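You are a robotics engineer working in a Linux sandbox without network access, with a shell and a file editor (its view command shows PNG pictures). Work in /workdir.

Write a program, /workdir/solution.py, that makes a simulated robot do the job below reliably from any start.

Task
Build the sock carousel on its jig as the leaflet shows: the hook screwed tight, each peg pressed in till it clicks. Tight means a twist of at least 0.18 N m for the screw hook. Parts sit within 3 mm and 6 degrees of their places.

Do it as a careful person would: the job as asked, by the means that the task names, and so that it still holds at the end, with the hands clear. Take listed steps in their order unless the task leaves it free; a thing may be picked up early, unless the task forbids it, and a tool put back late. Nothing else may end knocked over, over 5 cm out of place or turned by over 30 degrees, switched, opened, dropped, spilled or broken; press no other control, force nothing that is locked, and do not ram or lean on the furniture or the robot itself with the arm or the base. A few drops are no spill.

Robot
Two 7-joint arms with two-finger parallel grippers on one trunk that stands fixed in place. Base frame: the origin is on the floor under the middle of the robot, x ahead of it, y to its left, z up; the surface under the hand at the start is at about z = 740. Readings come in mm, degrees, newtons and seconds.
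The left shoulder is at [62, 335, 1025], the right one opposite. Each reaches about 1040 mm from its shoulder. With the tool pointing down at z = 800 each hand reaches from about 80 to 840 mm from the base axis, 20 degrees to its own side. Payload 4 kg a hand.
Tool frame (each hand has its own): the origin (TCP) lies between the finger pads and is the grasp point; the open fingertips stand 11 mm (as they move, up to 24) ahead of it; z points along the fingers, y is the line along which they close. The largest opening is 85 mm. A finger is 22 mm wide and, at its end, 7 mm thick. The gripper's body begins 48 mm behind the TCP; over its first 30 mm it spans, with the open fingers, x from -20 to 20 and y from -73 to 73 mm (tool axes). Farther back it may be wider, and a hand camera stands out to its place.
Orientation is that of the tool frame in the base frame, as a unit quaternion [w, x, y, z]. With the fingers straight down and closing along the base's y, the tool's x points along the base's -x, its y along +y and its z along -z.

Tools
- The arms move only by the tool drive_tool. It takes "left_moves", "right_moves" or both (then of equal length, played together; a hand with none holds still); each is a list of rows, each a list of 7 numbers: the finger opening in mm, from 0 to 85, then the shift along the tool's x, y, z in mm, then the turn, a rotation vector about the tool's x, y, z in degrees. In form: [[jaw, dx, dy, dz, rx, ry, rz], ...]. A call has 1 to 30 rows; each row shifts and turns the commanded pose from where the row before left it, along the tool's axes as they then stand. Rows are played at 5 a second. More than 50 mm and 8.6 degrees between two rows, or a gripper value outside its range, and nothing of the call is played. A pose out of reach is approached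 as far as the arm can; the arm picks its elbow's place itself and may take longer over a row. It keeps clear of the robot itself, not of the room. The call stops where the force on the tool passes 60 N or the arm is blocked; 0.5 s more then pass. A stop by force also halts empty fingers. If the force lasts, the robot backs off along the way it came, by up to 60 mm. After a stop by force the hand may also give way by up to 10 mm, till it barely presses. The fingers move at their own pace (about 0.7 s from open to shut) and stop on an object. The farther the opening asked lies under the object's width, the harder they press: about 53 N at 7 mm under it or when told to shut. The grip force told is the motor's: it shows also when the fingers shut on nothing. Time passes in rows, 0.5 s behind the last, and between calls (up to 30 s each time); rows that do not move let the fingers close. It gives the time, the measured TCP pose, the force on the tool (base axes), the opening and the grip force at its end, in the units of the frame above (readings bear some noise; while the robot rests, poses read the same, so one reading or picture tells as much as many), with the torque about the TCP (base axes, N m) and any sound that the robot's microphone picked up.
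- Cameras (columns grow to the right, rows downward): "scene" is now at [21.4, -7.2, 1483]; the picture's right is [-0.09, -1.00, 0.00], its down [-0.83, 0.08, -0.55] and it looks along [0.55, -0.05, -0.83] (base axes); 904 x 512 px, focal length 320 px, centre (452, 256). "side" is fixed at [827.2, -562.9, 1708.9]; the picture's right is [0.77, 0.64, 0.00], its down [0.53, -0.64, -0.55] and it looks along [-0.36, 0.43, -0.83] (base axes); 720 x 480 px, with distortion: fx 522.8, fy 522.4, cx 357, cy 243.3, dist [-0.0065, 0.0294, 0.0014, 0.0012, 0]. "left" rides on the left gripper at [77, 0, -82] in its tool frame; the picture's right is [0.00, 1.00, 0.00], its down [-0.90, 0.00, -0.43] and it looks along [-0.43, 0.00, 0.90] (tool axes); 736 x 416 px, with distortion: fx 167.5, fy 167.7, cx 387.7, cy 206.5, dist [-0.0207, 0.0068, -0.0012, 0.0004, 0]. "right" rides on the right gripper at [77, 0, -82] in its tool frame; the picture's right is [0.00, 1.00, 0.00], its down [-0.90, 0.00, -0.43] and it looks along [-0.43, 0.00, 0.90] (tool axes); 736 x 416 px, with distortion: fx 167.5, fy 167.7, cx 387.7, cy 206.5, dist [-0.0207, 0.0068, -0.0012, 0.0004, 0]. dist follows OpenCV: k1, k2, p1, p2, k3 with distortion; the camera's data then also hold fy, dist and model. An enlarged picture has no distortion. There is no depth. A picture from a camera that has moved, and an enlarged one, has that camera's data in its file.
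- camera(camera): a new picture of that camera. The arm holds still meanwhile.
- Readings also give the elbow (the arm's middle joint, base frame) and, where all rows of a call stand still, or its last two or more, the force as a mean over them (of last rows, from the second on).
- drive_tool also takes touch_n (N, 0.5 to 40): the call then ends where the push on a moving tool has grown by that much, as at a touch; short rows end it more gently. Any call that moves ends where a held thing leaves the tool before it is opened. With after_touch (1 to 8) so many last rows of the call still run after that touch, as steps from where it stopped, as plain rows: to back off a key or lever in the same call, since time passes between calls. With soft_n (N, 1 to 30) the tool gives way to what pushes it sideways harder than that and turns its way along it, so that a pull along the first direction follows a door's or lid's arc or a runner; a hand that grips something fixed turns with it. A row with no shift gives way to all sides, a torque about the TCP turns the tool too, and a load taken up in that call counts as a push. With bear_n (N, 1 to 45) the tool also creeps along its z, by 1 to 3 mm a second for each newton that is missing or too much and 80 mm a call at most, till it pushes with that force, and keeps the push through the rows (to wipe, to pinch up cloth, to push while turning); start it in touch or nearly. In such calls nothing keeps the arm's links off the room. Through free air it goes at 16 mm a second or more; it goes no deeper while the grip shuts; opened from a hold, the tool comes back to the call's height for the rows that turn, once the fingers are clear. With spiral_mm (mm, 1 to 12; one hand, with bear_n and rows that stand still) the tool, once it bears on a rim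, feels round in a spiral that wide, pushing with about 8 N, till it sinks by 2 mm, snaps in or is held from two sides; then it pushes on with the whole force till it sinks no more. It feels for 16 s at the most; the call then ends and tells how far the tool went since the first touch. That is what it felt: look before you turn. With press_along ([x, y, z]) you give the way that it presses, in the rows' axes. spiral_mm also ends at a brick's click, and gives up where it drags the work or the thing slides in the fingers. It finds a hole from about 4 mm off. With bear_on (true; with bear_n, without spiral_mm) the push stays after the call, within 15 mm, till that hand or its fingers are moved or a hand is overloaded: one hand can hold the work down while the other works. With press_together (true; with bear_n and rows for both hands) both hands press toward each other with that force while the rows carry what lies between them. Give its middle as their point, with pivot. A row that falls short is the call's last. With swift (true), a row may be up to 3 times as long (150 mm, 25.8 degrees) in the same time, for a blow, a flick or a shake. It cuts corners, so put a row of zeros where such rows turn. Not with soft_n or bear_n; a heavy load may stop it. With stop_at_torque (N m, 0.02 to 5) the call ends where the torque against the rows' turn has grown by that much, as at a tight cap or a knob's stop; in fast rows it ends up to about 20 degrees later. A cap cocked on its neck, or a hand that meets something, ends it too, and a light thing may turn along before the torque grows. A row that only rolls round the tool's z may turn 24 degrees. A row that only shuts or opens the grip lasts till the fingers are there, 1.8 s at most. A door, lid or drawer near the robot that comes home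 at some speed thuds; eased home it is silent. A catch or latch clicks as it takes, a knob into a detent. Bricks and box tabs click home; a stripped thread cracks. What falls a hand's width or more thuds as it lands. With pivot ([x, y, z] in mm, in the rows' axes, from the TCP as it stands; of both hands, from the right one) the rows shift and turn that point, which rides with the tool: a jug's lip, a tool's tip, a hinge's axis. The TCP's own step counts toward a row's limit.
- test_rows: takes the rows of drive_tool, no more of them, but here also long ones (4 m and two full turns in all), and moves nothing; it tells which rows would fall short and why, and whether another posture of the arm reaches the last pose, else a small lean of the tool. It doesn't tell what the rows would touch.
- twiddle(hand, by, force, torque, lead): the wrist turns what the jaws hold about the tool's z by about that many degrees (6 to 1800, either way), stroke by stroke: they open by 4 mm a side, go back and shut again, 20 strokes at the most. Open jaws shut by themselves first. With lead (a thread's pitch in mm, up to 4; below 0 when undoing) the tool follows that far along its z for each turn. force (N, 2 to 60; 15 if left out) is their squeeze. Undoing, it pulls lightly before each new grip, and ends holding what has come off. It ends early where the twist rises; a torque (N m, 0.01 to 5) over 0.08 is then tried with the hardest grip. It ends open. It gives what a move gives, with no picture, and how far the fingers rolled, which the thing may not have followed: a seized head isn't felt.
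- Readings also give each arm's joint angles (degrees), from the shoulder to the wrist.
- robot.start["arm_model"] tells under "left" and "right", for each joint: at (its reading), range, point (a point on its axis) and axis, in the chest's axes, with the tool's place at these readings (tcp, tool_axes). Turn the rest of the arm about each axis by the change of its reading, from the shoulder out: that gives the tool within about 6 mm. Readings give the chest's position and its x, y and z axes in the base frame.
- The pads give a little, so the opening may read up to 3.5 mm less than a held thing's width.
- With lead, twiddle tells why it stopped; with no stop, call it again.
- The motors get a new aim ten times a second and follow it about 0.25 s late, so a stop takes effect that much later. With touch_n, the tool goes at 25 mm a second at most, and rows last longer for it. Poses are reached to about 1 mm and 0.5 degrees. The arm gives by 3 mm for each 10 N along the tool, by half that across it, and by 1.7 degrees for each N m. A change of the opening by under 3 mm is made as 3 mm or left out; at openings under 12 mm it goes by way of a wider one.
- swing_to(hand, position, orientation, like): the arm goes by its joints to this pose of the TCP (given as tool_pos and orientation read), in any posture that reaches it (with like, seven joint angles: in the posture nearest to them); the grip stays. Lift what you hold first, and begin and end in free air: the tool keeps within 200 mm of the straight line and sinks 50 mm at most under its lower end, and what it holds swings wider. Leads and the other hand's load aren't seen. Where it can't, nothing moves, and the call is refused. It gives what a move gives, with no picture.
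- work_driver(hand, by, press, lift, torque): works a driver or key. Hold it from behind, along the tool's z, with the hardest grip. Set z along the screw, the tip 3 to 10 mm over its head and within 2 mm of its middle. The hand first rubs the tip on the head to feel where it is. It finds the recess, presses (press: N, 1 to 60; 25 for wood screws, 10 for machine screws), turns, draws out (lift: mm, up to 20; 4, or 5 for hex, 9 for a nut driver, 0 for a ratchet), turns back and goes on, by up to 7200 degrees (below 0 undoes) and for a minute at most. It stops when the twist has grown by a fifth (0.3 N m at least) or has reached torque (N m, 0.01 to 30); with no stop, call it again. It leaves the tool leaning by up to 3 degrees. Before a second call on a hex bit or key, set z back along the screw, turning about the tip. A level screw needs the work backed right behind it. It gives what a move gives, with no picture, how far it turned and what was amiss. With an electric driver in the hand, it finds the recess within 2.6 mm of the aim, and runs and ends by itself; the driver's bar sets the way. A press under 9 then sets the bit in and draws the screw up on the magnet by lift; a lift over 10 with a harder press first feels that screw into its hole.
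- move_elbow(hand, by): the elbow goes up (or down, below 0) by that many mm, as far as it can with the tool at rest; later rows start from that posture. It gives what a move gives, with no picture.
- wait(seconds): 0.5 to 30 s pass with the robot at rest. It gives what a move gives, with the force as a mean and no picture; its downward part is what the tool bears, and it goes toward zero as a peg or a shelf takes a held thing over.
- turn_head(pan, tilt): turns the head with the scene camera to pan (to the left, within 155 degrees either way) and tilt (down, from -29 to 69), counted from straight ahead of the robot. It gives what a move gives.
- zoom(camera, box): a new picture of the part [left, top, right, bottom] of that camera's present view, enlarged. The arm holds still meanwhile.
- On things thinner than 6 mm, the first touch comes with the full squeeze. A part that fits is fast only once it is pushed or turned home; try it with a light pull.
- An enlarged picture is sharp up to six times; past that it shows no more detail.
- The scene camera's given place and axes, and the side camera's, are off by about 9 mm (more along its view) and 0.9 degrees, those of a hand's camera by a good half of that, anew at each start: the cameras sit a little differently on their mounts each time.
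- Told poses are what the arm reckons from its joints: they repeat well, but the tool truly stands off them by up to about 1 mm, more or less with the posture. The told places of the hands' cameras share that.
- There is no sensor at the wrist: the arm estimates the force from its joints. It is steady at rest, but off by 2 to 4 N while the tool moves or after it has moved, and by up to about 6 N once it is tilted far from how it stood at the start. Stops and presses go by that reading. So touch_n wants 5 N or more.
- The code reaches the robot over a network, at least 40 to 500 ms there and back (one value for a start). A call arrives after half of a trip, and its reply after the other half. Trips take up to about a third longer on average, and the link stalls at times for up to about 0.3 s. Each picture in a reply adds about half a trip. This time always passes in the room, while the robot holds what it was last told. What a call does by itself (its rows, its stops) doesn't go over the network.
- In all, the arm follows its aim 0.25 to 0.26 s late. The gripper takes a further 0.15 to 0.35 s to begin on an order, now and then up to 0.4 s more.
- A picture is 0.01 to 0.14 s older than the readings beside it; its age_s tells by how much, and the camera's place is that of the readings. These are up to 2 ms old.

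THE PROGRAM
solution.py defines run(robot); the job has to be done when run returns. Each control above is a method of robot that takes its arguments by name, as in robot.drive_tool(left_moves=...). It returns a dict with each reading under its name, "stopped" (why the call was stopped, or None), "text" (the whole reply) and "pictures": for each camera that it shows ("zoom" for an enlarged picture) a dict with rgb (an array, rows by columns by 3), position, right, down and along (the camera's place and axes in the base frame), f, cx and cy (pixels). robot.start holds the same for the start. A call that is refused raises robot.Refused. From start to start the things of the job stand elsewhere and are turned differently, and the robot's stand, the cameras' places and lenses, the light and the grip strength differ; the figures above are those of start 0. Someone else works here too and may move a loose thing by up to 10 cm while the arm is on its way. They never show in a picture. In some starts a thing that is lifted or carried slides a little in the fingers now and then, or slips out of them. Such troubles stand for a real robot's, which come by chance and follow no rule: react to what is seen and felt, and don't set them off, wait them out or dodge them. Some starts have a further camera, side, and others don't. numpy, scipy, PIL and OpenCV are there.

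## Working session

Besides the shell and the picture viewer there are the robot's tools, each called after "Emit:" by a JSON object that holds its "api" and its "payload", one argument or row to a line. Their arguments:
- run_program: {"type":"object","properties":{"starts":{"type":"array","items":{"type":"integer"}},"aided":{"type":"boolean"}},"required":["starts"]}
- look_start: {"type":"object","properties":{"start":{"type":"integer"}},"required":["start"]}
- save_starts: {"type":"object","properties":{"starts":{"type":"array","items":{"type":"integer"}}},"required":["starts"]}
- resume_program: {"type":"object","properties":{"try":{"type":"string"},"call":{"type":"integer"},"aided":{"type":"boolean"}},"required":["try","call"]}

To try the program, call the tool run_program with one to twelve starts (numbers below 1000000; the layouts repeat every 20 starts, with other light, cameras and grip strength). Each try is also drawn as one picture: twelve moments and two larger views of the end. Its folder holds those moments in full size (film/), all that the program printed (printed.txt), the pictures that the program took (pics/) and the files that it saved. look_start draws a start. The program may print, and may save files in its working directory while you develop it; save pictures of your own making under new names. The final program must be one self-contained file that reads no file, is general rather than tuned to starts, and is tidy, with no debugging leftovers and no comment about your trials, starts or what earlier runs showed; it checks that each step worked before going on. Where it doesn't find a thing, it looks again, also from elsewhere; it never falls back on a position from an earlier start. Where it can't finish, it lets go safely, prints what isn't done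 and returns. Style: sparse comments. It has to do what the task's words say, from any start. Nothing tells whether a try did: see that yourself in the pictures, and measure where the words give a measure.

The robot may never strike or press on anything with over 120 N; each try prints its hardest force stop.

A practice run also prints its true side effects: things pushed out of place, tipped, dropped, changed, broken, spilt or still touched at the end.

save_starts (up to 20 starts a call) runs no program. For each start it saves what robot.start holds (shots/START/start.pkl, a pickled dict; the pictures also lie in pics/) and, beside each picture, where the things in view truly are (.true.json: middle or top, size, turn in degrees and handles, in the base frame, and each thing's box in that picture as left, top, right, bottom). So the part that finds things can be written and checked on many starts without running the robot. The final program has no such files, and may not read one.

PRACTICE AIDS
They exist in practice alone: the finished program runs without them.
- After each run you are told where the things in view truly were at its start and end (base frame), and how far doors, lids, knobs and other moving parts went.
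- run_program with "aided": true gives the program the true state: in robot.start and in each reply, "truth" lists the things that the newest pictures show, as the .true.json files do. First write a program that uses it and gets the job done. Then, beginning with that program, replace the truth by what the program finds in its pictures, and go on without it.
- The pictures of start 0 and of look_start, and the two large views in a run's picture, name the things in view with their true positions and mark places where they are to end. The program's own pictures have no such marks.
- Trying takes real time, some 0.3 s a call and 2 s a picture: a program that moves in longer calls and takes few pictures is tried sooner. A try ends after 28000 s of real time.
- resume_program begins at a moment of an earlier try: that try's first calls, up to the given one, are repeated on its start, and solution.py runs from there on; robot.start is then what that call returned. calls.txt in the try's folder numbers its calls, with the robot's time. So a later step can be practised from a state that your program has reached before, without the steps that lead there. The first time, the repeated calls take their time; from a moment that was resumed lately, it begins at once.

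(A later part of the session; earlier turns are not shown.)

```bash
cd /workdir; ls; ls runs | tail -5; wc -l src/*; head -c 5000 runs/022_start0/printed.txt
```

```text
pics
runs
shots
solution.py
src
start0
work
021_start16
021_start17
021_start18
021_start19
022_start0
  216 src/a_geo.py
  186 src/b_parts.py
   96 src/c_kinds.py
  183 src/d_view.py
  163 src/e_hand.py
  114 src/f_find.py
  130 src/g_plan.py
  531 src/h_job.py
    9 src/y_run.py
 1628 total
[2] t1.9 survey 
[14] t15.3 calibrate right
   mount [-3.9   1.22 -3.97] rv[-0.18 -0.18 -0.26] jig [-5.16  3.64 -0.83] rv[-0.13 -0.13  0.17]
[37] t44.6 calibrate left
   mount [-2.33 -3.6  -7.26] rv[ 0.05 -0.2   0.2 ] jig [-3.72  3.55  0.04] rv[-0.16 -0.19  0.32]
    [('arm', [519.0, 270.0, 740.0], 0), ('arm', [405.0, 220.0, 740.0], 0), ('arm', [728.0, 439.0, 740.0], 0), ('cover', [487.0, -459.0, 740.0], 0), ('arm', [660.0, 195.0, 740.0], 0), ('hook', [572.0, -287.0, 754.0], 96), ('hub', [622.0, -120.0, 740.0], 0)] ['y', 'y', 'r', 'r', 'y', 'r', 'y', 'r']
    v18 sight [-0.85 -0.32  0.  ] rv[0.   0.   0.26] 0.88
    v18 sight [-0.89  0.    0.  ] rv[ 0.    0.   -8.22] 0.57
    v18 sight [-0.81  0.35  0.  ] rv[0.   0.   0.49] 0.50
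    v18 sight [-0.64  0.63  0.  ] rv[0.   0.   6.96] 0.56
[65] t90.4 pick right hub 
    gap 58.0 lean 0 posture [ 610.   61. -107.] j [60.6, -109.5] elbow [374.2, -234.0, 1288.1]
[69] t99.6 insert right hub#0 
    v19 check_held [-0.78  0.06  0.27] rv[ 0.46  0.06 -0.06] 0.78
    v20 locate [-0.16  0.11  0.  ] rv[-0.   -0.    0.02] 0.71
    miss [-0.38  0.07 -0.53] F [-0.9 -0.7  3.6] posture [605.  60. -41.] j [62.8, -54.5] elbow [354.1, -177.9, 1284.9]
    v21 inspect [ 0.45 -0.65 -0.75] rv[ 0.07 -0.07 -0.47] 0.84
Looking again: the hub doesn't sit in its place.
[82] t117.7 survey 
      TEST left hand would fall short: row 10, 11 (row 10: the arm would meet the other arm; short by 16.0 mm and 2.0 degrees; no clear posture reaches the last pose from here)
    [('arm', [658.0, 195.0, 740.0], 0), ('arm', [727.0, 438.0, 740.0], 0), ('arm', [518.0, 271.0, 740.0], 0), ('cover', [486.0, -459.0, 740.0], 0), ('arm', [405.0, 220.0, 740.0], 0), ('hook', [572.0, -287.0, 754.0], 96)] ['y', 'y', 'r', 'r', 'y', 'r', 'y', 'r']
Looking again: no hub is seen where a hand can get at it.
[118] t178.8 survey 
    [('arm', [659.0, 196.0, 740.0], 0), ('arm', [727.0, 438.0, 740.0], 0), ('arm', [518.0, 271.0, 740.0], 0), ('cover', [487.0, -459.0, 740.0], 0), ('arm', [404.0, 220.0, 740.0], 0), ('hook', [572.0, -287.0, 754.0], 96)] ['y', 'y', 'r', 'r', 'y', 'r', 'y', 'r']
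Looking again: no hub is seen where a hand can get at it.
[156] t245.7 survey 
    [('arm', [658.0, 195.0, 740.0], 0), ('arm', [518.0, 271.0, 740.0], 0), ('arm', [726.0, 438.0, 740.0], 0), ('cover', [487.0, -459.0, 740.0], 0), ('arm', [404.0, 220.0, 740.0], 0), ('hook', [572.0, -287.0, 754.0], 96)] ['y', 'y', 'r', 'r', 'y', 'r', 'y', 'r']
Looking again: no hub is seen where a hand can get at it.
[194] t313.2 survey 
    [('arm', [658.0, 195.0, 740.0], 0), ('arm', [518.0, 271.0, 740.0], 0), ('arm', [726.0, 438.0, 740.0], 0), ('arm', [404.0, 220.0, 740.0], 0), ('cover', [487.0, -458.0, 740.0], 0), ('hook', [571.0, -287.0, 754.0], 96)] ['y', 'y', 'r', 'r', 'y', 'r', 'y', 'r']
Looking again: no hub is seen where a hand can get at it.
[232] t383.2 survey 
    [('arm', [658.0, 195.0, 740.0], 0), ('arm', [518.0, 271.0, 740.0], 0), ('arm', [726.0, 438.0, 740.0], 0), ('arm', [404.0, 220.0, 740.0], 0), ('cover', [486.0, -458.0, 740.0], 0), ('hook', [571.0, -286.0, 754.0], 96)] ['y', 'y', 'r', 'r', 'y', 'r', 'y', 'r']
Looking again: no hub is seen where a hand can get at it.
[270] t448.5 survey 
    [('arm', [659.0, 195.0, 740.0], 0), ('arm', [518.0, 271.0, 740.0], 0), ('arm', [726.0, 438.0, 740.0], 0), ('cover', [487.0, -458.0, 740.0], 0), ('arm', [404.0, 220.0, 740.0], 0), ('hook', [571.0, -287.0, 754.0], 96)] ['y', 'y', 'r', 'r', 'y', 'r', 'y', 'r']
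Looking again: no hub is seen where a hand can get at it.
[308] t518.0 survey 
    [('arm', [658.0, 196.0, 740.0], 0), ('arm', [518.0, 272.0, 740.0], 0), ('arm', [726.0, 439.0, 740.0], 0), ('cover', [487.0, -458.0, 740.0], 0), ('arm', [404.0, 221.0, 740.0], 0), ('hook', [571.0, -287.0, 754.0], 96)] ['y', 'y', 'r', 'r', 'y', 'r', 'y', 'r']
Looking again: no hub is seen where a hand can get at it.
[346] t583.2 survey 
    [('arm', [658.0, 196.0, 740.0], 0), ('arm', [518.0, 271.0, 740.0], 0), ('arm', [726.0, 439.0, 740.0], 0), ('arm', [404.0, 221.0, 740.0], 0), ('cover', [486.0, -459.0, 740.0], 0), ('hook', [571.0, -287.0, 754.0], 96)] ['y', 'y', 'r', 'r', 'y', 'r', 'y', 'r']
Looking again: no hub is seen where a hand can get at it.
[384] t645.9 survey 
    [('arm', [658.0, 196.0, 740.0], 0), ('arm', [518.0, 272.0, 740.0], 0), ('arm', [726.0, 439.0, 740.0], 0), ('hook', [571.0, -287.0, 754.0], 96), ('arm', [404.0, 221.0, 740.0], 0), ('cover', [487.0, -459.0, 740.0], 0)] ['y', 'y', 'r', 'r', 'y', 'r', 'y', 'r']
Looking again: no hub is seen where a hand can get at it.
[422] t711.2 survey 
    [('arm', [658.0, 196.0, 740.0], 0), ('arm', [518.0, 271.0, 740.0], 0), ('arm', [726.0, 438.0, 740.0], 0), ('arm', [404.0, 221.0, 740.0], 0), ('cover', [487.0, -458.0, 740.0], 0), ('hook', [571.0, -286.0, 754.0], 96)] ['y', 'y', 'r', 'r', 'y', 'r', 'y', 'r']
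Looking again: no hub is seen where a hand can get at it.
[460] t779.7 survey 
    [('arm', [658.0, 196.0, 740.0], 0), ('arm', [518.0, 272.0, 740.0], 0), ('arm', [
```

```bash
cd /workdir; cat src/a_geo.py src/b_parts.py src/c_kinds.py
```

```text
"""Builds the sock carousel: hub, four arms, cover, hook, red pegs, yellow pegs.

Lengths are mm, angles degrees. A pose is a 4x4 matrix in the base frame.
"""
from functools import cache, cached_property, partial
from itertools import product

import cv2
import numpy as np
from scipy.optimize import linear_sum_assignment
from scipy.spatial.transform import Rotation

TABLE = 740.0


# ---------------------------------------------------------------- poses

def shift(x=0.0, y=0.0, z=0.0):
    T = np.eye(4)
    T[:3, 3] = x, y, z
    return T


def turn(x=0.0, y=0.0, z=0.0):
    T = np.eye(4)
    T[:3, :3] = Rotation.from_rotvec([x, y, z], degrees=True).as_matrix()
    return T


def nudge(v):
    return shift(*v[:3]) @ turn(*v[3:])


def inv(T):
    return np.linalg.inv(T)


def apply(T, P):
    return np.asarray(P, float) @ T[:3, :3].T + T[:3, 3]


def rotvec(T):
    return Rotation.from_matrix(T[:3, :3]).as_rotvec(degrees=True)


def heading(T):
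    return np.degrees(np.arctan2(T[1, 0], T[0, 0]))


def tilt(T):
    return np.degrees(np.arccos(np.clip(T[2, 2], -1, 1)))


def wrap(a, period=360.0):
    return (a + period / 2) % period - period / 2


def ramp(value, low, high):
    return np.clip((value - low) / (high - low), 0, 1)


def unit(v):
    return v / np.maximum(np.linalg.norm(v, axis=-1, keepdims=True), 1e-9)


def apart(A, B):
    return np.linalg.norm(A[:3, 3] - B[:3, 3]), np.linalg.norm(rotvec(inv(A) @ B))


FLIP = turn(y=180)


def downward(x, y, z, yaw=0.0):
    """A tool pose with the fingers down and the camera looking toward `yaw`."""
    return shift(x, y, z) @ turn(z=yaw) @ FLIP


def between(A, B, extra=0.0):
    """Tool poses from A to B, one row apart, turning `extra` degrees more than the shortest way."""
    ends = []
    for T in (A, B):
        lean = unit(np.cross([0, 0, -1], T[:3, 2])) * tilt(T @ FLIP)
        ends.append(np.r_[T[:3, 3], lean, heading(turn(*-lean) @ T @ FLIP)])
    way = ends[1] - ends[0]
    way[6] = wrap(way[6]) + extra
    n = int(max(np.linalg.norm(way[:3]) / 42, np.linalg.norm(way[3:]) / 7.8) + 0.99)
    steps = [ends[0] + way * k / n for k in range(1, n + 1)]
    return [nudge(v[:6]) @ turn(z=v[6]) @ FLIP for v in steps]


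# ---------------------------------------------------------------- shapes

class Shape:
    """Edges to be seen, tubes whose outline is seen, and convex solids that hide things."""

    def __init__(self, step=1.5):
        self.step = step
        self.points, self.tangents = np.zeros((0, 3)), np.zeros((0, 3))
        self.cores, self.axes, self.radii = np.zeros((0, 3)), np.zeros((0, 3)), np.zeros(0)
        self.solids, self.corners = [], []

    def _along(self, a, b):
        a, b = np.array(a, float), np.array(b, float)
        n = int(np.linalg.norm(b - a) / self.step + 0.37) + 1
        return a + np.outer((np.arange(n) + 1) / (n + 1), b - a), np.tile(unit(b - a), (n, 1))

    def _edge(self, points, tangents):
        self.points = np.vstack([self.points, points])
        self.tangents = np.vstack([self.tangents, tangents])

    def line(self, a, b):
        self._edge(*self._along(a, b))

    def rectangle(self, x0, x1, y0, y1, z):
        corners = [(x0, y0, z), (x1, y0, z), (x1, y1, z), (x0, y1, z)]
        for k in range(4):
            self.line(corners[k - 1], corners[k])

    def arc(self, x, y, z, r, start=0.0, end=360.0):
        n = max(8, int(np.radians(end - start) * r / self.step + 0.37))
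        a = np.radians(start + (end - start) * (np.arange(n) + 0.5) / n)
        c, s = np.cos(a), np.sin(a)
        self._edge(np.c_[x + r * c, y + r * s, z + 0 * a], np.c_[-s, c, 0 * a])

    def tube(self, a, b, r):
        cores, axes = self._along(a, b)
        self.cores = np.vstack([self.cores, cores])
        self.axes = np.vstack([self.axes, axes])
        self.radii = np.r_[self.radii, np.full(len(cores), r)]

    def prism(self, outline, z0, z1):
        a = np.array(outline, float)
        e = np.roll(a, -1, 0) - a
        n = unit(np.c_[e[:, 1], -e[:, 0], 0 * e[:, 0]])
        sides = np.c_[n, -(n[:, :2] * a).sum(1)]
        self.solids.append(np.vstack([sides, [0, 0, 1, -z1], [0, 0, -1, z0]]))
        self.corners.append(np.array([(x, y, z) for x, y in outline for z in (z0, z1)], float))

    def block(self, x0, x1, y0, y1, z0, z1):
        self.prism([(x0, y0), (x1, y0), (x1, y1), (x0, y1)], z0, z1)

    def drum(self, x, y, r, z0, z1, sides=16):
        a = np.arange(sides) * 2 * np.pi / sides
        self.prism(np.c_[x + r * np.cos(a), y + r * np.sin(a)], z0, z1)

    def box(self, x0, x1, y0, y1, z0, z1, foot=True):
        self.block(x0, x1, y0, y1, z0, z1)
        self.rectangle(x0, x1, y0, y1, z1)
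        if foot:
            self.rectangle(x0, x1, y0, y1, z0)
        for x in (x0, x1):
            for y in (y0, y1):
                self.line((x, y, z0), (x, y, z1))

    def cylinder(self, x, y, r, z0, z1, foot=True):
        self.drum(x, y, r, z0, z1, 24 if r > 10 else 8)
        self.arc(x, y, z1, r)
        if foot:
            self.arc(x, y, z0, r)
        self.tube((x, y, z0), (x, y, z1), r)

    def add(self, other, T=np.eye(4), edges=True):
        if edges:
            self._edge(apply(T, other.points), other.tangents @ T[:3, :3].T)
            self.cores = np.vstack([self.cores, apply(T, other.cores)])
            self.axes = np.vstack([self.axes, other.axes @ T[:3, :3].T])
            self.radii = np.r_[self.radii, other.radii]
        back = inv(T)
        self.solids += [planes @ back for planes in other.solids]
        self.corners += [apply(T, corners) for corners in other.corners]
        return self

    def edges(self, eye):
        ray = eye - self.cores
        ray -= self.axes * (ray * self.axes).sum(1, keepdims=True)
        sine = (self.radii / np.maximum(np.linalg.norm(ray, axis=1), self.radii + 0.1))[:, None]
        ray = unit(ray)
        side = np.cross(self.axes, ray) * np.sqrt(1 - sine ** 2)
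        r = self.radii[:, None]
        rims = [self.cores + r * (ray * sine + s * side) for s in (1, -1)]
        return np.vstack([self.points, *rims]), np.vstack([self.tangents, self.axes, self.axes])

    def hides(self, eye, points, margin=-0.3):
        hidden = np.zeros(len(points), bool)
        ray = points - eye
        for planes in self.solids:
            height = planes[:, :3] @ eye + planes[:, 3] - margin
            rate = ray @ planes[:, :3].T
            t = -height / np.where(np.abs(rate) < 1e-9, 1e-9, rate)
            enter = np.where(rate < 0, t, 0).max(1)
            leave = np.where(rate >= 0, t, 1).min(1)
            hidden |= enter < np.minimum(leave, 1)
        return hidden

    def outline(self, project, size):
        """The solids as a mask, given a projection of points to pixels."""
        mask = np.zeros(size[::-1], np.uint8)
        for corners in self.corners:
            pixels = np.clip(project(corners), -4000, 4000)
            cv2.fillConvexPoly(mask, cv2.convexHull(np.round(pixels * 8).astype(np.int32)), 1, cv2.LINE_8, 3)
        return mask

    def clearance(self, points, most=40.0):
        """About how far each point stands off the solids."""
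        gaps = np.full(len(points), most)
        low, high = points.min(0) - most, points.max(0) + most
        for planes, corners in zip(self.solids, self.corners):
            if (corners.max(0) > low).all() and (corners.min(0) < high).all():
                gaps = np.minimum(gaps, (planes[:, :3] @ points.T + planes[:, 3:]).max(0))
        return gaps

    @cached_property
    def cloud(self):
        return np.vstack([*self.corners, self.points[::8]])


# ---------------------------------------------------------------- the kit and the gripper

def jig_shape():
    """Origin on the table under the key, x toward one of the forks."""
    s = Shape(3).add(board_shape(), turn(z=45))
    post, fork, screw = Shape(1.5), Shape(2), Shape()
    post.cylinder(0, 0, 22, 12, 69.6)
    post.block(-8, 8, -8, 8, 70, 76)
    post.rectangle(-8, 8, -8, 8, 69.8)
    post.rectangle(-7, 7, -7, 7, 77)
    fork.block(109.6, 123.2, -17.9, 17.9, 12, 82)
    fork.rectangle(109.6, 123.2, -17.9, 17.9, 12)
    for x in (109.6, 123.2):
        fork.line((x, -11, 82.1), (x, 11, 82.1))
    for side in (1, -1):
        y0, y1 = sorted((14 * side, 17.9 * side))
        fork.block(109.6, 123.2, y0, y1, 82, 89.6)
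        fork.rectangle(109.6, 123.2, y0, y1, 89.6)
        for x in (109.6, 123.2):
            fork.line((x, 17.9 * side, 12), (x, 17.9 * side, 89.6))
    screw.arc(100.3, 0, 12.5, 4.5)
    for k in range(4):
        s.add(fork, turn(z=90 * k)).add(screw, turn(z=90 * k + 45))
    return s.add(post)


def board_shape():
    s = Shape(3)
    s.box(-119.8, 119.8, -119.8, 119.8, 0, 12, foot=False)
    return s


def hub_shape():
    s, quarter = Shape(1.2), Shape(1.2)
    s.cylinder(0, 0, 29.1, -2, 10, foot=False)
    s.arc(0, 0, 0, 29.1)
    s.box(-9.7, 9.7, -9.7, 9.7, 10, 21.5)
    s.drum(0, 0, 4, 21.5, 44.4, 8)
    s.tube((0, 0, 21.5), (0, 0, 44.4), 4)
    s.arc(0, 0, 45.3, 3)
    corners = [(10.9, 10.9), (26.8, 10.9), (10.9, 26.8)]
    quarter.prism([*corners[:2], (20.4, 20.4), corners[2]], 10, 21.4)
    for z in (10, 21.4):
        for end in corners[1:]:
            quarter.line((*corners[0], z), (*end, z))
    for corner in corners:
        quarter.line((*corner, 10), (*corner, 21.4))
    quarter.arc(0, 0, 21.4, 28.9, 22, 68)
    quarter.drum(20.1, 0, 2.7, 10, 17.8, 8)
    quarter.tube((20.1, 0, 10), (20.1, 0, 17.8), 2.75)
    quarter.arc(20.1, 0, 18.8, 2.2)
    for k in range(4):
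        s.add(quarter, turn(z=90 * k))
    return Shape().add(s, shift(z=2))


def arm_shape():
    """Origin under the middle, x from the pin hole toward the tip."""
    s = Shape(1.5)
    s.box(-74.9, 74.9, -9.9, 9.9, 0, 12)
    s.rectangle(-52.2, -16, -2.05, 2.05, 12)
    for z in (0, 12):
        s.arc(-66, 0, z, 3.17)
        for x in SLOTS.values():
            s.rectangle(x - 10.5, x + 10.5, -5.2, 5.2, z)
    return s


def cover_shape():
    s = Shape(1.5)
    s.cylinder(0, 0, 29, 0, 10)
    s.arc(0, 0, 0, 4.5)
    s.arc(0, 0, 10, 4.5)
    return s


def hook_shape():
    """Origin under the nut, the ring in the x-z plane."""
    s = Shape(1.2)
    s.cylinder(0, 0, 14.2, 0, 17.5)
    s.drum(0, 0, 12, 17.5, 19.2)
    s.arc(0, 0, 19.2, 12.1)
    s.drum(0, 0, 2.5, 19, 34, 6)
    path = [(0, 0, 20.5), (0, 0, 34)]
    path += [(20.3 * np.cos(a), 0, 58 + 20.3 * np.sin(a)) for a in np.radians(np.linspace(-44, 188, 14))]
    for a, b in zip(path, path[1:]):
        s.tube(a, b, 3.3)
    for x, _, z in path[1:]:
        s.block(x - 2.2, x + 2.2, -2.2, 2.2, z - 2.2, z + 2.2)
    return s


def peg_head_shape():
    """Origin under the head, x along it; its edges are rounded."""
    s, r = Shape(1.0), 1.8
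    x, y, z0, z1 = 14 - r, 7 - r, r, 14 - r
    s.block(-14, 14, -y, y, z0, z1)
    s.block(-x, x, -7, 7, z0, z1)
    s.block(-x, x, -y, y, 0, 14)
    s.block(-13.3, 13.3, -6.3, 6.3, 0.7, 13.3)
    for a in (1, -1):
        for z in (z0, z1):
            s.tube((-x, a * y, z), (x, a * y, z), r)
            s.tube((a * x, -y, z), (a * x, y, z), r)
        for b in (1, -1):
            s.tube((a * x, b * y, z0), (a * x, b * y, z1), r)
    return s


def peg_shape():
    s = peg_head_shape()
    s.block(-9.4, 9.4, -4.4, 4.4, -12, 0)
    outline = [(9.7, -14), (5.3, -52), (3.8, -59.6)]
    legs = Shape()
    legs.prism([(-9.7, -14), (-3.8, -59.6), (3.8, -59.6), (9.7, -14)], -4.4, 4.4)
    s.add(legs, turn(x=90))
    s.rectangle(-3.8, 3.8, -4.4, 4.4, -59.6)
    for a in (1, -1):
        for y in (4.4, -4.4):
            s.line((9.4 * a, y, 0), (9.4 * a, y, -12))
            for (x0, z0), (x1, z1) in zip(outline, outline[1:]):
                s.line((a * x0, y, z0), (a * x1, y, z1))
    return s


def rest_shape():
    s = Shape(3)
    s.block(-110, 110, -55, 55, 0, 70)
    s.rectangle(-110, 110, -55, 55, 70)
    return s


def leaflet_shape():
    """Origin on the table in the middle of the front edge, x toward the back."""
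    s, side = Shape(5), Shape()
    side.prism([(0, 0), (195, 0), (124, 266)], -210, 210)
    s.line((0, -210, 0), (0, 210, 0))
    for y in (-210, 210):
        s.line((0, y, 0), (124, y, 266))
    return s.add(side, turn(x=90))


def finger_reach(gap):
    """How far the fingertips stand ahead of the TCP."""
    return min(24.2, -32.4 + np.sqrt(57.15 ** 2 - (gap / 2 - 5.3) ** 2))


def gripper_boxes(gap):
    """The two pads first, then the knuckles, the body, the camera and the wrist."""
    tip, y = finger_reach(gap), gap / 2
    finger = [(-11, 11, y, y + 9, tip - 37, tip), (-19, 19, y - 2, y + 22, tip - 58, tip - 37),
              (-19, 19, 0, y / 2 + 47, -62, tip - 58)]
    boxes = [(x0, x1, *sorted((side * y0, side * y1)), z0, z1)
             for x0, x1, y0, y1, z0, z1 in finger for side in (1, -1)]
    return boxes + [(-20, 20, -65 - y / 4, 65 + y / 4, -95, -54), (64, 100, -15, 15, -118, -80),
                    (-55, 38, -38, 38, -125, -82), (-45, 80, -46, 46, -168, -125), (-45, 45, -45, 45, -310, -168)]


@cache
def gripper_shape(gap, camera=True):
    s = Shape()
    for box in gripper_boxes(gap)[:None if camera else 7]:
        s.block(*box)
    return s


@cache
def gripper_cloud(gap):
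    """Points on the gripper, and the room that each needs."""
    points, needs = [], []
    for k, box in enumerate(gripper_boxes(gap)):
        low, high = np.reshape(box, (3, 2)).T
        step = 7 if k < 2 else 13 if k < 8 else 24
        grid = np.stack(np.meshgrid(*[np.linspace(a, b, int((b - a) / step) + 2) for a, b in zip(low, high)]), -1)
        points.append(grid[((grid == low) | (grid == high)).any(-1)])
        needs.append(np.full(len(points[-1]), 1.5 if k < 2 else 4.0 if k < 6 else 7.0))
    return np.vstack(points), np.concatenate(needs)


SLOTS = {"red": 4.2, "yellow": 56.1}
JIG, HUB, ARM, COVER, HOOK = jig_shape(), hub_shape(), arm_shape(), cover_shape(), hook_shape()
HEAD, PEG, REST, LEAFLET = peg_head_shape(), peg_shape(), rest_shape(), leaflet_shape()
HOLES = [shift(x, y, 70) for x in (-75, -25, 25, 75) for y in (-30, 30)]
CAMERA = shift(77, 0, -82) @ turn(z=90) @ turn(x=-25.55)


# ---------------------------------------------------------------- kinds of parts and their seats

class Lie:
    """A way for a part to lie on a level top.

    `height` is that of its upper side, `yaws` are the turns that give different outlines, and
    `twins` the further turns that only its marks tell apart.
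    """

    def __init__(self, shape, pose, height, yaws=range(0, 360, 10), twins=(0,)):
        self.shape, self.pose = Shape().add(shape, pose), pose
        self.height, self.yaws, self.twins = height, yaws, twins


class Grip:
    def __init__(self, pose, width, cost=0.0):
        self.pose, self.width, self.cost = pose, width, cost


def pinches(tips, width, yaws=(0, 180), leans=(0, 9, -9, 17, -17, 25, -25), cost=0.0, lie=np.eye(4)):
    """Grips from above with the fingertips at `tips`, leaning about the line along which they close."""
    return [Grip(inv(lie) @ shift(*tips) @ shift(z=11 * abs(np.sin(np.radians(lean)))) @ turn(z=yaw) @ turn(y=lean)
                 @ downward(0, 0, finger_reach(width)), width, cost) for yaw in yaws for lean in leans]


class Kind:
    """`turns` are the turns at which it fits its seat, and `entry` is how high over the seat it enters."""

    def __init__(self, name, shape, colour, lies, grips, turns, entry):
        self.name, self.shape, self.colour = name, shape, colour
        self.lies, self.grips, self.turns, self.entry = lies, grips, turns, entry


def hub_kind():
    lies = [Lie(HUB, np.eye(4), 16, (0,), (0, 22, 45, 67))]
    grips = pinches((0, 0, 3), 58, range(45, 360, 90))
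    grips += pinches((0, 0, 3), 58, [a for a in range(0, 360, 15) if a % 90 != 45], cost=0.5)
    return Kind("hub", HUB, "white", lies, grips, range(0, 360, 90), 8)


def arm_kind():
    lies = [Lie(ARM, np.eye(4), 12, range(0, 180, 4), (0, 180))]
    grips = [grip for x, cost in ((-8, 0), (7, 0.3), (-26, 0.6)) for grip in pinches((x, 0, 2.5), 20, cost=cost)]
    return Kind("arm", ARM, "teal", lies, grips, (0,), 12)


def cover_kind():
    lies = [Lie(COVER, np.eye(4), 10, (0,))]
    return Kind("cover", COVER, "white", lies, pinches((0, 0, 2), 58, range(0, 360, 20)), range(0, 360, 40), 24)


def hook_kind():
    lies = [Lie(HOOK, shift(-35, 0, 14.4) @ turn(y=96) @ turn(z=roll), 12) for roll in (73, -73)]
    grips = pinches((0, 0, 41), 7, leans=(0,))
    for lie in lies:
        grips += pinches((-26, 0, 3.5), 28, lie=lie.pose)
    for roll in range(3, 360, 10):
        grips += pinches((9.6, 0, 4.5), 19, (90, 270), (0,), 1.0, turn(y=90) @ turn(z=roll))
    return Kind("hook", HOOK, "teal", lies, grips, range(0, 360, 20), 14)


def peg_kind(colour):
    return Kind(colour + " peg", PEG, colour, [], pinches((0, 0, 3), 14), (0, 180), 61)


KINDS = {"hub": hub_kind(), "arm": arm_kind(), "cover": cover_kind(), "hook": hook_kind(),
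         "red": peg_kind("red"), "yellow": peg_kind("yellow")}


class Part:
    """A part that isn't built in; `lie` is None where it doesn't lie on a level top."""

    def __init__(self, kind, pose, lie=None):
        self.kind, self.pose, self.lie = kind, pose, lie


class Seat:
    """A place in the carousel, in the jig's frame, and the seat whose part carries it."""

    def __init__(self, kind, place, base=None):
        self.kind, self.place, self.base = KINDS[kind], place, base
        self.filled = self.done = False


def carousel():
    hub = Seat("hub", shift(z=69.8))
    arms = [Seat("arm", turn(z=90 * k) @ shift(86.1, 0, 82.4), hub) for k in range(4)]
    cover = Seat("cover", shift(z=94.6), hub)
    pegs = [Seat(colour, arm.place @ shift(x, 0, 12), arm) for colour, x in SLOTS.items() for arm in arms]
    return [hub, *arms, cover, Seat("hook", shift(z=104.6), cover), *pegs]


THUMBS = [grip for yaw in range(0, 360, 90) for lean in (0, 9, -9, 17, -17)
          for grip in pinches((-6 * np.sign(lean), 0, 14.9), 0, (0,), (lean,), yaw % 180 / 300, turn(z=yaw))]
```

```bash
cd /workdir; cat src/d_view.py src/e_hand.py src/f_find.py
```

```text
# ---------------------------------------------------------------- pictures

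class View:
    """An enlarged picture from a hand's camera; `mask` holds what stands in the way."""

    def __init__(self, picture, hand):
        self.rgb, self.f, self.hand = picture["rgb"], picture["f"], hand
        self.centre = np.array([picture["cx"], picture["cy"]]) - 0.5
        self.size = np.array(self.rgb.shape[1::-1])
        self.tone = cv2.GaussianBlur(self.rgb.astype(np.float32), (0, 0), 0.9)
        self.told = shift(*picture["position"])
        axes = np.c_[picture["right"], picture["down"], picture["along"]]
        self.told[:3, :3] = Rotation.from_matrix(axes).as_matrix()
        self.tool = self.told @ inv(CAMERA)
        self.mask = Shape()

    @property
    def pose(self):
        return self.told @ self.hand.mount

    @property
    def eye(self):
        return self.pose[:3, 3]

    def project(self, points):
        q = (points - self.eye) @ self.pose[:3, :3]
        return self.centre + self.f * q[..., :2] / np.maximum(q[..., 2:], 1.0)

    def inside(self, pixels, border=3):
        return ((pixels > border) & (pixels < self.size - 1 - border)).all(-1)

    def sample(self, image, pixels):
        flat = pixels.reshape(len(pixels), -1, 2).astype(np.float32)
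        parts = [cv2.remap(image, flat[k:k + 20000], None, cv2.INTER_LINEAR, borderMode=cv2.BORDER_REPLICATE)
                 for k in range(0, len(flat), 20000)]
        return np.concatenate(parts).reshape(pixels.shape[:-1] + image.shape[2:])

    def visible(self, shape, T):
        """Edge points of the shape at T that can be seen, in the shape's own frame."""
        eye = apply(inv(T), self.eye)
        points, tangents = shape.edges(eye)
        world = apply(T, points)
        keep = self.inside(self.project(world)) & ~shape.hides(eye, points)
        keep &= ~self.mask.hides(self.eye, world, 0.3)
        keep &= np.abs((unit(points - eye) * tangents).sum(1)) < 0.97
        return np.flatnonzero(keep), points[keep], tangents[keep]

    def normals(self, points, tangents):
        pixels = self.project(points)
        t = unit(self.project(points + 0.2 * tangents) - pixels)
        return pixels, np.stack([-t[..., 1], t[..., 0]], -1)

    def find_edges(self, points, tangents, reach):
        """Looks across each edge, `reach` mm either way, for the picture's nearest strong edge."""
        pixels, normals = self.normals(points, tangents)
        scale = self.f / ((points - self.eye) @ self.pose[:3, 2])
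        span = np.maximum(reach * scale, 2.0)[:, None]
        n = int(min(span.max(), 70)) + 2
        steps = np.arange(-n, n + 1.0)
        across = pixels[:, None] + steps[:, None] * normals[:, None]
        along = np.stack([normals[:, 1], -normals[:, 0]], -1)[:, None]
        tone = sum(self.sample(self.tone, across + k * along) for k in (-1.5, 0, 1.5)) / 3
        slope = np.linalg.norm(tone[:, 2:] - tone[:, :-2], axis=2) / 2 / (tone.mean((1, 2))[:, None] + 25)
        mid, steps = slope[:, 1:-1], steps[2:-2]
        peak = (mid >= slope[:, :-2]) & (mid > slope[:, 2:]) & (np.abs(steps) <= span)
        worth = peak * np.minimum(mid, 0.12) * np.exp(-(steps / span) ** 2)
        best, row = worth.argmax(1), np.arange(len(points))
        a, b, c = slope[row, best], slope[row, best + 1], slope[row, best + 2]
        offset = steps[best] + np.clip((a - c) / np.minimum(2 * (a - 2 * b + c), -1e-9), -1, 1)
        weight = np.clip((b - 0.012) / 0.04, 0, 1) * (worth[row, best] > 0)
        return pixels + offset[:, None] * normals, normals / scale[:, None], weight

    def region(self, shape, T):
        own = shape.outline(lambda points: self.project(apply(T, points)), self.size)
        return (own > 0) & (self.mask.outline(self.project, self.size) == 0)

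    def explained(self, shape, T):
        """The share of the picture's edges within the shape's outline that the shape accounts for."""
        own = self.region(shape, T)
        _, points, tangents = self.visible(shape, T)
        drawn = np.ones(own.shape, np.uint8)
        for along in np.linspace(-0.8, 0.8, 7):
            u, v = np.round(self.project(apply(T, points + along * tangents))).astype(int).T
            drawn[np.clip(v, 0, self.size[1] - 1), np.clip(u, 0, self.size[0] - 1)] = 0
        scale = self.f / np.linalg.norm(T[:3, 3] - self.eye)
        near = cv2.distanceTransform(drawn, cv2.DIST_L2, 3) < 1.6 + 0.7 * scale
        strength = self.contrast[own]
        return (strength * near[own]).sum() / max(strength.sum(), 1e-6)

    @cached_property
    def contrast(self):
        slope = np.linalg.norm(np.dstack(np.gradient(self.tone, axis=(0, 1))), axis=2)
        return ramp(slope / (cv2.blur(self.tone.mean(2), (9, 9)) + 25), 0.02, 0.06)

    @cached_property
    def tints(self):
        """How much each pixel is of each of the kit's colours, from 0 to 1."""
        tone = self.tone + 2
        light = tone.mean(2)
        dull = (np.ptp(tone, axis=2) < 0.22 * light) & (light > 30) & (light < 150)
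        dark = 80.0
        if dull.mean() > 0.15:
            tone = tone / np.median(tone[dull] / light[dull, None], axis=0)
            dark = np.median(light[dull])
        r, g, b = np.moveaxis(tone / (light[..., None] + 8), 2, 0)
        grey = 1 - ramp(np.abs(r - b), 0.14, 0.26)
        return {"teal": ramp(np.minimum(g, b) - r, 0.05, 0.13),
                "white": grey * ramp(np.log(light / dark), 0.1, 0.75),
                "wood": ramp(r - b, 0.05, 0.2) * ramp(light / dark, 1.0, 1.4),
                "red": ramp((r - g) - 1.3 * (g - b), 0.08, 0.2) * ramp(r - g, 0.15, 0.3),
                "yellow": ramp((g - b) - 1.3 * (r - g), 0.1, 0.22) * ramp(g - b, 0.25, 0.4)}

    def colour_share(self, shape, T, colour):
        own = self.region(shape, T)
        return self.tints[colour][own].mean() if own.sum() > 20 else 0.0


def solve(stage, spread, reaches):
    """Fits parameters so that model edges meet picture edges.

    stage(v) sets the cameras and returns (view, shape, pose) triples; `spread` is how far each
    parameter may be expected to be from zero. Returns v and the share of edges that were met.
    """
    spread = np.asarray(spread, float)
    v = np.zeros(len(spread))
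    share = 0.0
    for reach in reaches:
        pairs = []
        for view, shape, T in stage(v):
            _, points, tangents = view.visible(shape, T)
            if len(points):
                pairs.append((points, *view.find_edges(apply(T, points), tangents @ T[:3, :3].T, reach)))
            else:
                pairs.append((points, np.zeros((0, 2)), np.zeros((0, 2)), np.zeros(0)))
        weight = np.concatenate([pair[3] for pair in pairs])
        if len(weight) < 12:
            return v, 0.0

        def misses(u):
            return np.concatenate([((view.project(apply(T, points)) - pixels) * normals).sum(1)
                                   for (view, _, T), (points, pixels, normals, _) in zip(stage(u), pairs)])

        miss = misses(v)
        slopes = np.stack([(misses(v + 0.01 * e) - miss) / 0.01 for e in np.eye(len(v))], 1)
        step, left = np.zeros(len(v)), miss
        for soft in (reach, reach / 2, reach / 4, reach / 4):
            w = weight / (1 + (left / soft) ** 2) ** 2 / max(reach / 2, 0.5) ** 2
            step = -np.linalg.solve(slopes.T @ (slopes * w[:, None]) + np.diag(spread ** -2),
                                    slopes.T @ (w * miss) + v / spread ** 2)
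            left = miss + slopes @ step
        v = v + step
        share = np.mean((weight > 0.15) & (np.abs(left) < max(reach / 2, 0.4)))
    stage(v)
    return v, share


FLAT = (20, 20, 0, 0, 0, 20)
COARSE = (8, 6, 4, 3, 2, 2)
FINE = (4, 3, 2, 1.5, 1, 0.7, 0.5)


def fit(views, shape, T, spread=FLAT, reaches=FINE):
    """Refines the pose T; `spread` is the freedom along and about the shape's own axes."""
    spread = np.asarray(spread, float)
    free = np.eye(6)[spread > 0]
    v, share = solve(lambda u: [(view, shape, T @ nudge(u @ free)) for view in views], spread[spread > 0], reaches)
    return T @ nudge(v @ free), share


def match(views, shape, T, spread=FLAT, reaches=FINE):
    """A fit with a score that also counts the picture's edges which the shape leaves unexplained."""
    T, share = fit(views, shape, T, spread, reaches)
    return share * np.mean([view.explained(shape, T) for view in views]), T


def best_lie(views, lies, ground, reaches):
    """The score, the lie and the ground pose that suit the pictures best near `ground`."""
    tried = [(*match(views, lie.shape, ground @ turn(z=twin), FLAT, reaches), lie)
             for lie in lies for twin in lie.twins]
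    score, ground, lie = max(tried, key=lambda entry: entry[0])
    return score, lie, ground


# ---------------------------------------------------------------- the hands

WRIST, UPPER_ARM, FOREARM = 310.0, 421.0, 314.0
NEAR, FAR = 275.0, 722.0


class Mishap(Exception):
    """A step went wrong; a new look and another attempt may mend it."""


class Hand:
    def __init__(self, robot, side):
        self.robot, self.side = robot, side
        self.sign = 1 if side == "left" else -1
        self.shoulder = np.array([62.0, 335.0 * self.sign, 1025.0])
        self.lens = robot.start["pictures"][side]
        self.reply = robot.start
        self.aim = self.pose
        self.jaw = 85.0
        self.mount = np.eye(4)      # how the camera truly sits
        self.bias = np.eye(4)       # from the pose that the camera gives to the one that is read
        self.jig = None             # the jig as this hand sees it
        self.part = self.hold = None
        self.clicked = False
        self.failed = []            # tool poses at which something went wrong

    def read(self, name):
        return self.reply[f"{self.side}_{name}"]

    @property
    def pose(self):
        w, x, y, z = self.read("orientation")
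        T = shift(*self.read("tool_pos"))
        T[:3, :3] = Rotation.from_quat([x, y, z, w]).as_matrix()
        return T

    @property
    def gap(self):
        return round(self.read("finger_gap"))

    @property
    def force(self):
        return np.array(self.read("force"))

    def posture(self, T):
        """The wrist's distance from the shoulder, its bend and its roll, with the elbow up."""
        x, y, z = T[:3, :3].T
        way = T[:3, 3] - WRIST * z - self.shoulder
        reach, (c, s) = np.linalg.norm(way), way[:2] / np.hypot(*way[:2])
        pitch = np.arcsin(way[2] / reach) - np.arccos(np.clip(
            (reach ** 2 + FOREARM ** 2 - UPPER_ARM ** 2) / (2 * reach * FOREARM), -1, 1))
        bend = np.arccos(np.clip(z @ [c * np.cos(pitch), s * np.cos(pitch), np.sin(pitch)], -1, 1))
        ahead = np.array([c, s, -0.6])
        return reach, np.degrees(bend), np.degrees(np.arctan2(ahead @ y, ahead @ x))

    def strain(self, T):
        reach, bend, roll = self.posture(T)
        if not (NEAR < reach < FAR and bend < 112 and abs(roll) < 168):
            return np.inf
        return (2 * ramp(reach, 670, FAR) ** 2 + 2 * ramp(-reach, -350, -NEAR) + ramp(bend, 95, 112)
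                + ramp(abs(roll), 110, 168))

    def within_reach(self, T):
        way = T[:3, 3] - WRIST * T[:3, 2] - self.shoulder
        reach = np.linalg.norm(way)
        if reach > FAR:
            return shift(*way[:2] * (np.sqrt(FAR ** 2 - way[2] ** 2) / np.hypot(*way[:2]) - 1)) @ T
        return shift(*way * max(NEAR / reach - 1, 0)) @ T

    def rows(self, poses, step=48.0, spin=8.4):
        """Rows through the poses and the aim after each; rounding is carried into the next row."""
        rows, aims, last = [], [self.aim], self.aim
        for goal in poses:
            way, swing = goal[:3, 3] - last[:3, 3], rotvec(inv(last) @ goal)
            n = int(max(1, np.ceil(np.linalg.norm(way) / step), np.ceil(np.linalg.norm(swing) / spin)))
            for part in np.arange(1, n + 1) / n:
                move = inv(aims[-1]) @ shift(*way * part) @ last @ turn(*swing * part)
                row = np.r_[move[:3, 3].round(1), rotvec(move).round(2)]
                rows.append([self.jaw, *row.tolist()])
                aims.append(aims[-1] @ nudge(row))
            last = goal
        return rows, aims

    def can(self, poses):
        rows, _ = self.rows(poses[::-(len(poses) // 28 + 1)][::-1], 1000, 170)
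        return "would fall short" not in self.robot.test_rows(**{f"{self.side}_moves": rows})["text"]

    def drive(self, rows, **options):
        self.reply = self.robot.drive_tool(**{f"{self.side}_moves": rows}, **options)
        self.clicked |= "snap" in str(self.reply.get("heard"))
        return self.reply

    def go(self, *poses, step=48.0, spin=8.4, **options):
        """Moves through the poses; False where it was stopped or fell short."""
        rows, aims = self.rows(poses, step, spin)
        for part in np.array_split(np.arange(len(rows)), -(-len(rows) // 30)):
            reply = self.drive([rows[k] for k in part], **options)
            first, self.aim = aims[part[0]], aims[part[-1] + 1]
            if reply["stopped"] or "out of reach" in reply["text"]:
                if "row's line" in str(reply["stopped"]) and len(poses) == 1:
                    way = unit(self.aim[:3, 3] - first[:3, 3])
                    self.aim = shift(*way * (way @ (self.pose - self.aim)[:3, 3])) @ self.aim
                else:
                    self.aim = self.pose
                self.check_hold()
                return False
        return True

    def rise(self, height, step=15.0):
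        return self.go(shift(z=height) @ self.aim, step=step)

    def settle(self, T):
        """Comes to the pose more closely than a single move does."""
        self.go(T @ inv(self.pose) @ self.aim, step=4)
        for gain in (0.5, 1, 1, 1):
            miss = (T - self.pose)[:2, 3]
            if np.hypot(*miss) < 0.35:
                break
            aim = shift(*gain * miss) @ self.aim
            self.go(shift(0, 3, 4) @ aim, shift(z=2) @ aim, aim, step=1.7)

    def pause(self):
        self.drive([[self.jaw, 0, 0, 0, 0, 0, 0]] * 2)

    def grip(self, jaw):
        self.jaw = float(jaw)
        self.drive([[self.jaw, 0, 0, 0, 0, 0, 0]])

    def take(self, part, hold):
        """Shuts the fingers on the part."""
        self.grip(0)
        self.part, self.hold = part, hold
        self.check_hold()

    def check_hold(self):
        if self.part and self.gap < self.hold.width - 4:
            name, self.part = self.part.kind.name, None
            raise Mishap(f"the {name} isn't in the {self.side} hand")

    def release(self, jaw):
        self.part = None
        self.grip(jaw)

    def look(self, points, border=8.0):
        """An enlarged picture that takes in the points, with a border in mm."""
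        size = np.array(self.lens["rgb"].shape[1::-1])
        q = apply(inv(self.pose @ CAMERA @ self.mount), points)
        scale = self.lens["f"] / np.maximum(q[:, 2:], 20)
        pixels = scale * q[:, :2] + [self.lens["cx"], self.lens["cy"]]
        low, high = (pixels - scale * border).min(0), (pixels + scale * border).max(0)
        return self.zoom((low + high) / 2, ((high - low) / size).max())

    def zoom(self, middle, share):
        size = np.array(self.lens["rgb"].shape[1::-1])
        half = size / 2 * np.clip(share, 1 / 6, 0.9)
        middle = np.clip(middle, half, size - half)
        box = np.round(np.r_[middle - half, middle + half]).astype(int).tolist()
        view = View(self.robot.zoom(camera=self.side, box=box)["pictures"]["zoom"], self)
        view.mask.add(gripper_shape(self.gap, False), view.tool)
        self.bias = inv(view.tool) @ self.pose
        return view


# ---------------------------------------------------------------- finding things

CELL = 2.5
GROUND = np.stack(np.meshgrid(np.arange(80, 980, CELL), np.arange(-720, 720, CELL)), -1)


def footprint(shape, T, half):
    return shape.outline(lambda points: apply(T, points)[:, :2] / CELL + half, (2 * half + 1,) * 2)


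def grown(mask, mm):
    return cv2.dilate(mask, cv2.getStructuringElement(cv2.MORPH_ELLIPSE, (2 * int(mm / CELL) + 1,) * 2))


class Survey:
    """Pictures of the table from above, merged into ground plans."""

    def __init__(self, views):
        self.views = views
        self.known = Shape()

    def plan(self, colour, height):
        points = np.dstack([GROUND, np.full(GROUND.shape[:2], TABLE + height)])
        total, weight = np.zeros(GROUND.shape[:2], np.float32), 1e-6
        for view in self.views:
            pixels = view.project(points)
            free = 1 - Shape().add(view.mask).add(self.known).outline(view.project, view.size)
            steep = unit(view.eye - points)[..., 2] ** 12
            w = view.sample(cv2.erode(free, None).astype(np.float32), pixels) * view.inside(pixels) * steep
            total += w * view.sample(view.tints[colour].astype(np.float32), pixels)
            weight = weight + w
        return (total / weight).astype(np.float32)

    def search(self, colour, height, shape, yaws, count=1, rim=None):
        """The best places on the table for the shape, with their scores."""
        plan = self.plan(colour, height)
        half = int((np.linalg.norm(shape.cloud[:, :2], axis=1).max() + 30) / CELL)
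        best, turned = np.full(plan.shape, -1.0), np.zeros(plan.shape)
        for yaw in yaws:
            own = footprint(shape, turn(z=yaw), half)
            band = footprint(rim, turn(z=yaw), half) if rim else grown(own, 13) - grown(own, 3)
            score = cv2.filter2D(plan, -1, own / own.sum() - band / band.sum(), borderType=cv2.BORDER_CONSTANT)
            turned[score > best] = yaw
            best = np.maximum(best, score)
        found = []
        for _ in range(count):
            cell = np.unravel_index(best.argmax(), best.shape)
            T = shift(*GROUND[cell], TABLE) @ turn(z=turned[cell])
            found.append((best[cell], T))
            taken = shape.outline(lambda p: (apply(T, p)[:, :2] - GROUND[0, 0]) / CELL, best.shape[::-1])
            best[(grown(taken, 15) > 0) | (np.linalg.norm(GROUND - GROUND[cell], axis=2) < 20)] = -1
        return found

    def showing(self, shape, T, count=1):
        """The pictures that show the shape at T best."""
        points = apply(T, shape.cloud)

        def worth(view):
            seen = view.inside(view.project(points)) & ~view.mask.hides(view.eye, points)
            seen &= ~self.known.hides(view.eye, points, -3)
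            return seen.mean() ** 2 * view.f / np.linalg.norm(view.eye - T[:3, 3]) ** 2
        return sorted(self.views, key=worth, reverse=True)[:count]

    def refine(self, shape, T, spread=FLAT, count=1):
        return fit(self.showing(shape, T, count), shape, T, spread, COARSE)

    def jig(self):
        (score, T), = self.search("wood", 12, board_shape(), range(-45, 45, 3))
        T, share = self.refine(JIG, T @ turn(z=45), (20, 20, 5, 0, 0, 10))
        return T if score > 0.4 and share > 0.3 else None

    def rest(self):
        (score, T), = self.search("wood", 70, REST, range(0, 180, 4))
        return self.refine(REST, T)[0] if score > 0.4 else None

    def leaflet(self):
        foot, front = Shape(), Shape()
        foot.block(2, 22, -210, 210, 0, 1)
        front.block(-22, -2, -210, 210, 0, 1)
        (score, T), = self.search("white", 0, foot, range(-50, 51, 2), rim=front)
        return self.refine(LEAFLET, T, count=3)[0] if score > 0.25 else None

    def pegs(self, rest):
        """The pegs that stand in the rest."""
        found = []
        for hole in HOLES:
            view, = self.showing(HEAD, rest @ hole)
            share, colour = max((view.colour_share(HEAD, rest @ hole, colour), colour) for colour in SLOTS)
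            if share > 0.4:
                found.append(Part(KINDS[colour], rest @ hole))
        return found

    def lying(self, wanted):
        """Parts that lie on the table, as many of each kind as `wanted` lists at the most."""
        guesses = []
        for kind in dict.fromkeys(wanted):
            for lie in kind.lies:
                for score, ground in self.search(kind.colour, lie.height, lie.shape, lie.yaws, 6):
                    if score > 0.42:
                        edges, _, ground = best_lie(self.showing(lie.shape, ground), [lie], ground, COARSE)
                        guesses.append((score + edges, Part(kind, ground @ lie.pose, lie)))
        found, wanted = [], list(wanted)
        for score, part in sorted(guesses, key=lambda guess: -guess[0]):
            if score > 0.7 and part.kind in wanted and not any(overlap(part, other) for other in found):
                wanted.remove(part.kind)
                found.append(part)
        return found


def overlap(a, b):
    points = apply(inv(b.pose) @ a.pose, a.kind.shape.cloud)
    return np.mean(b.kind.shape.clearance(points) < 5) > 0.3
```

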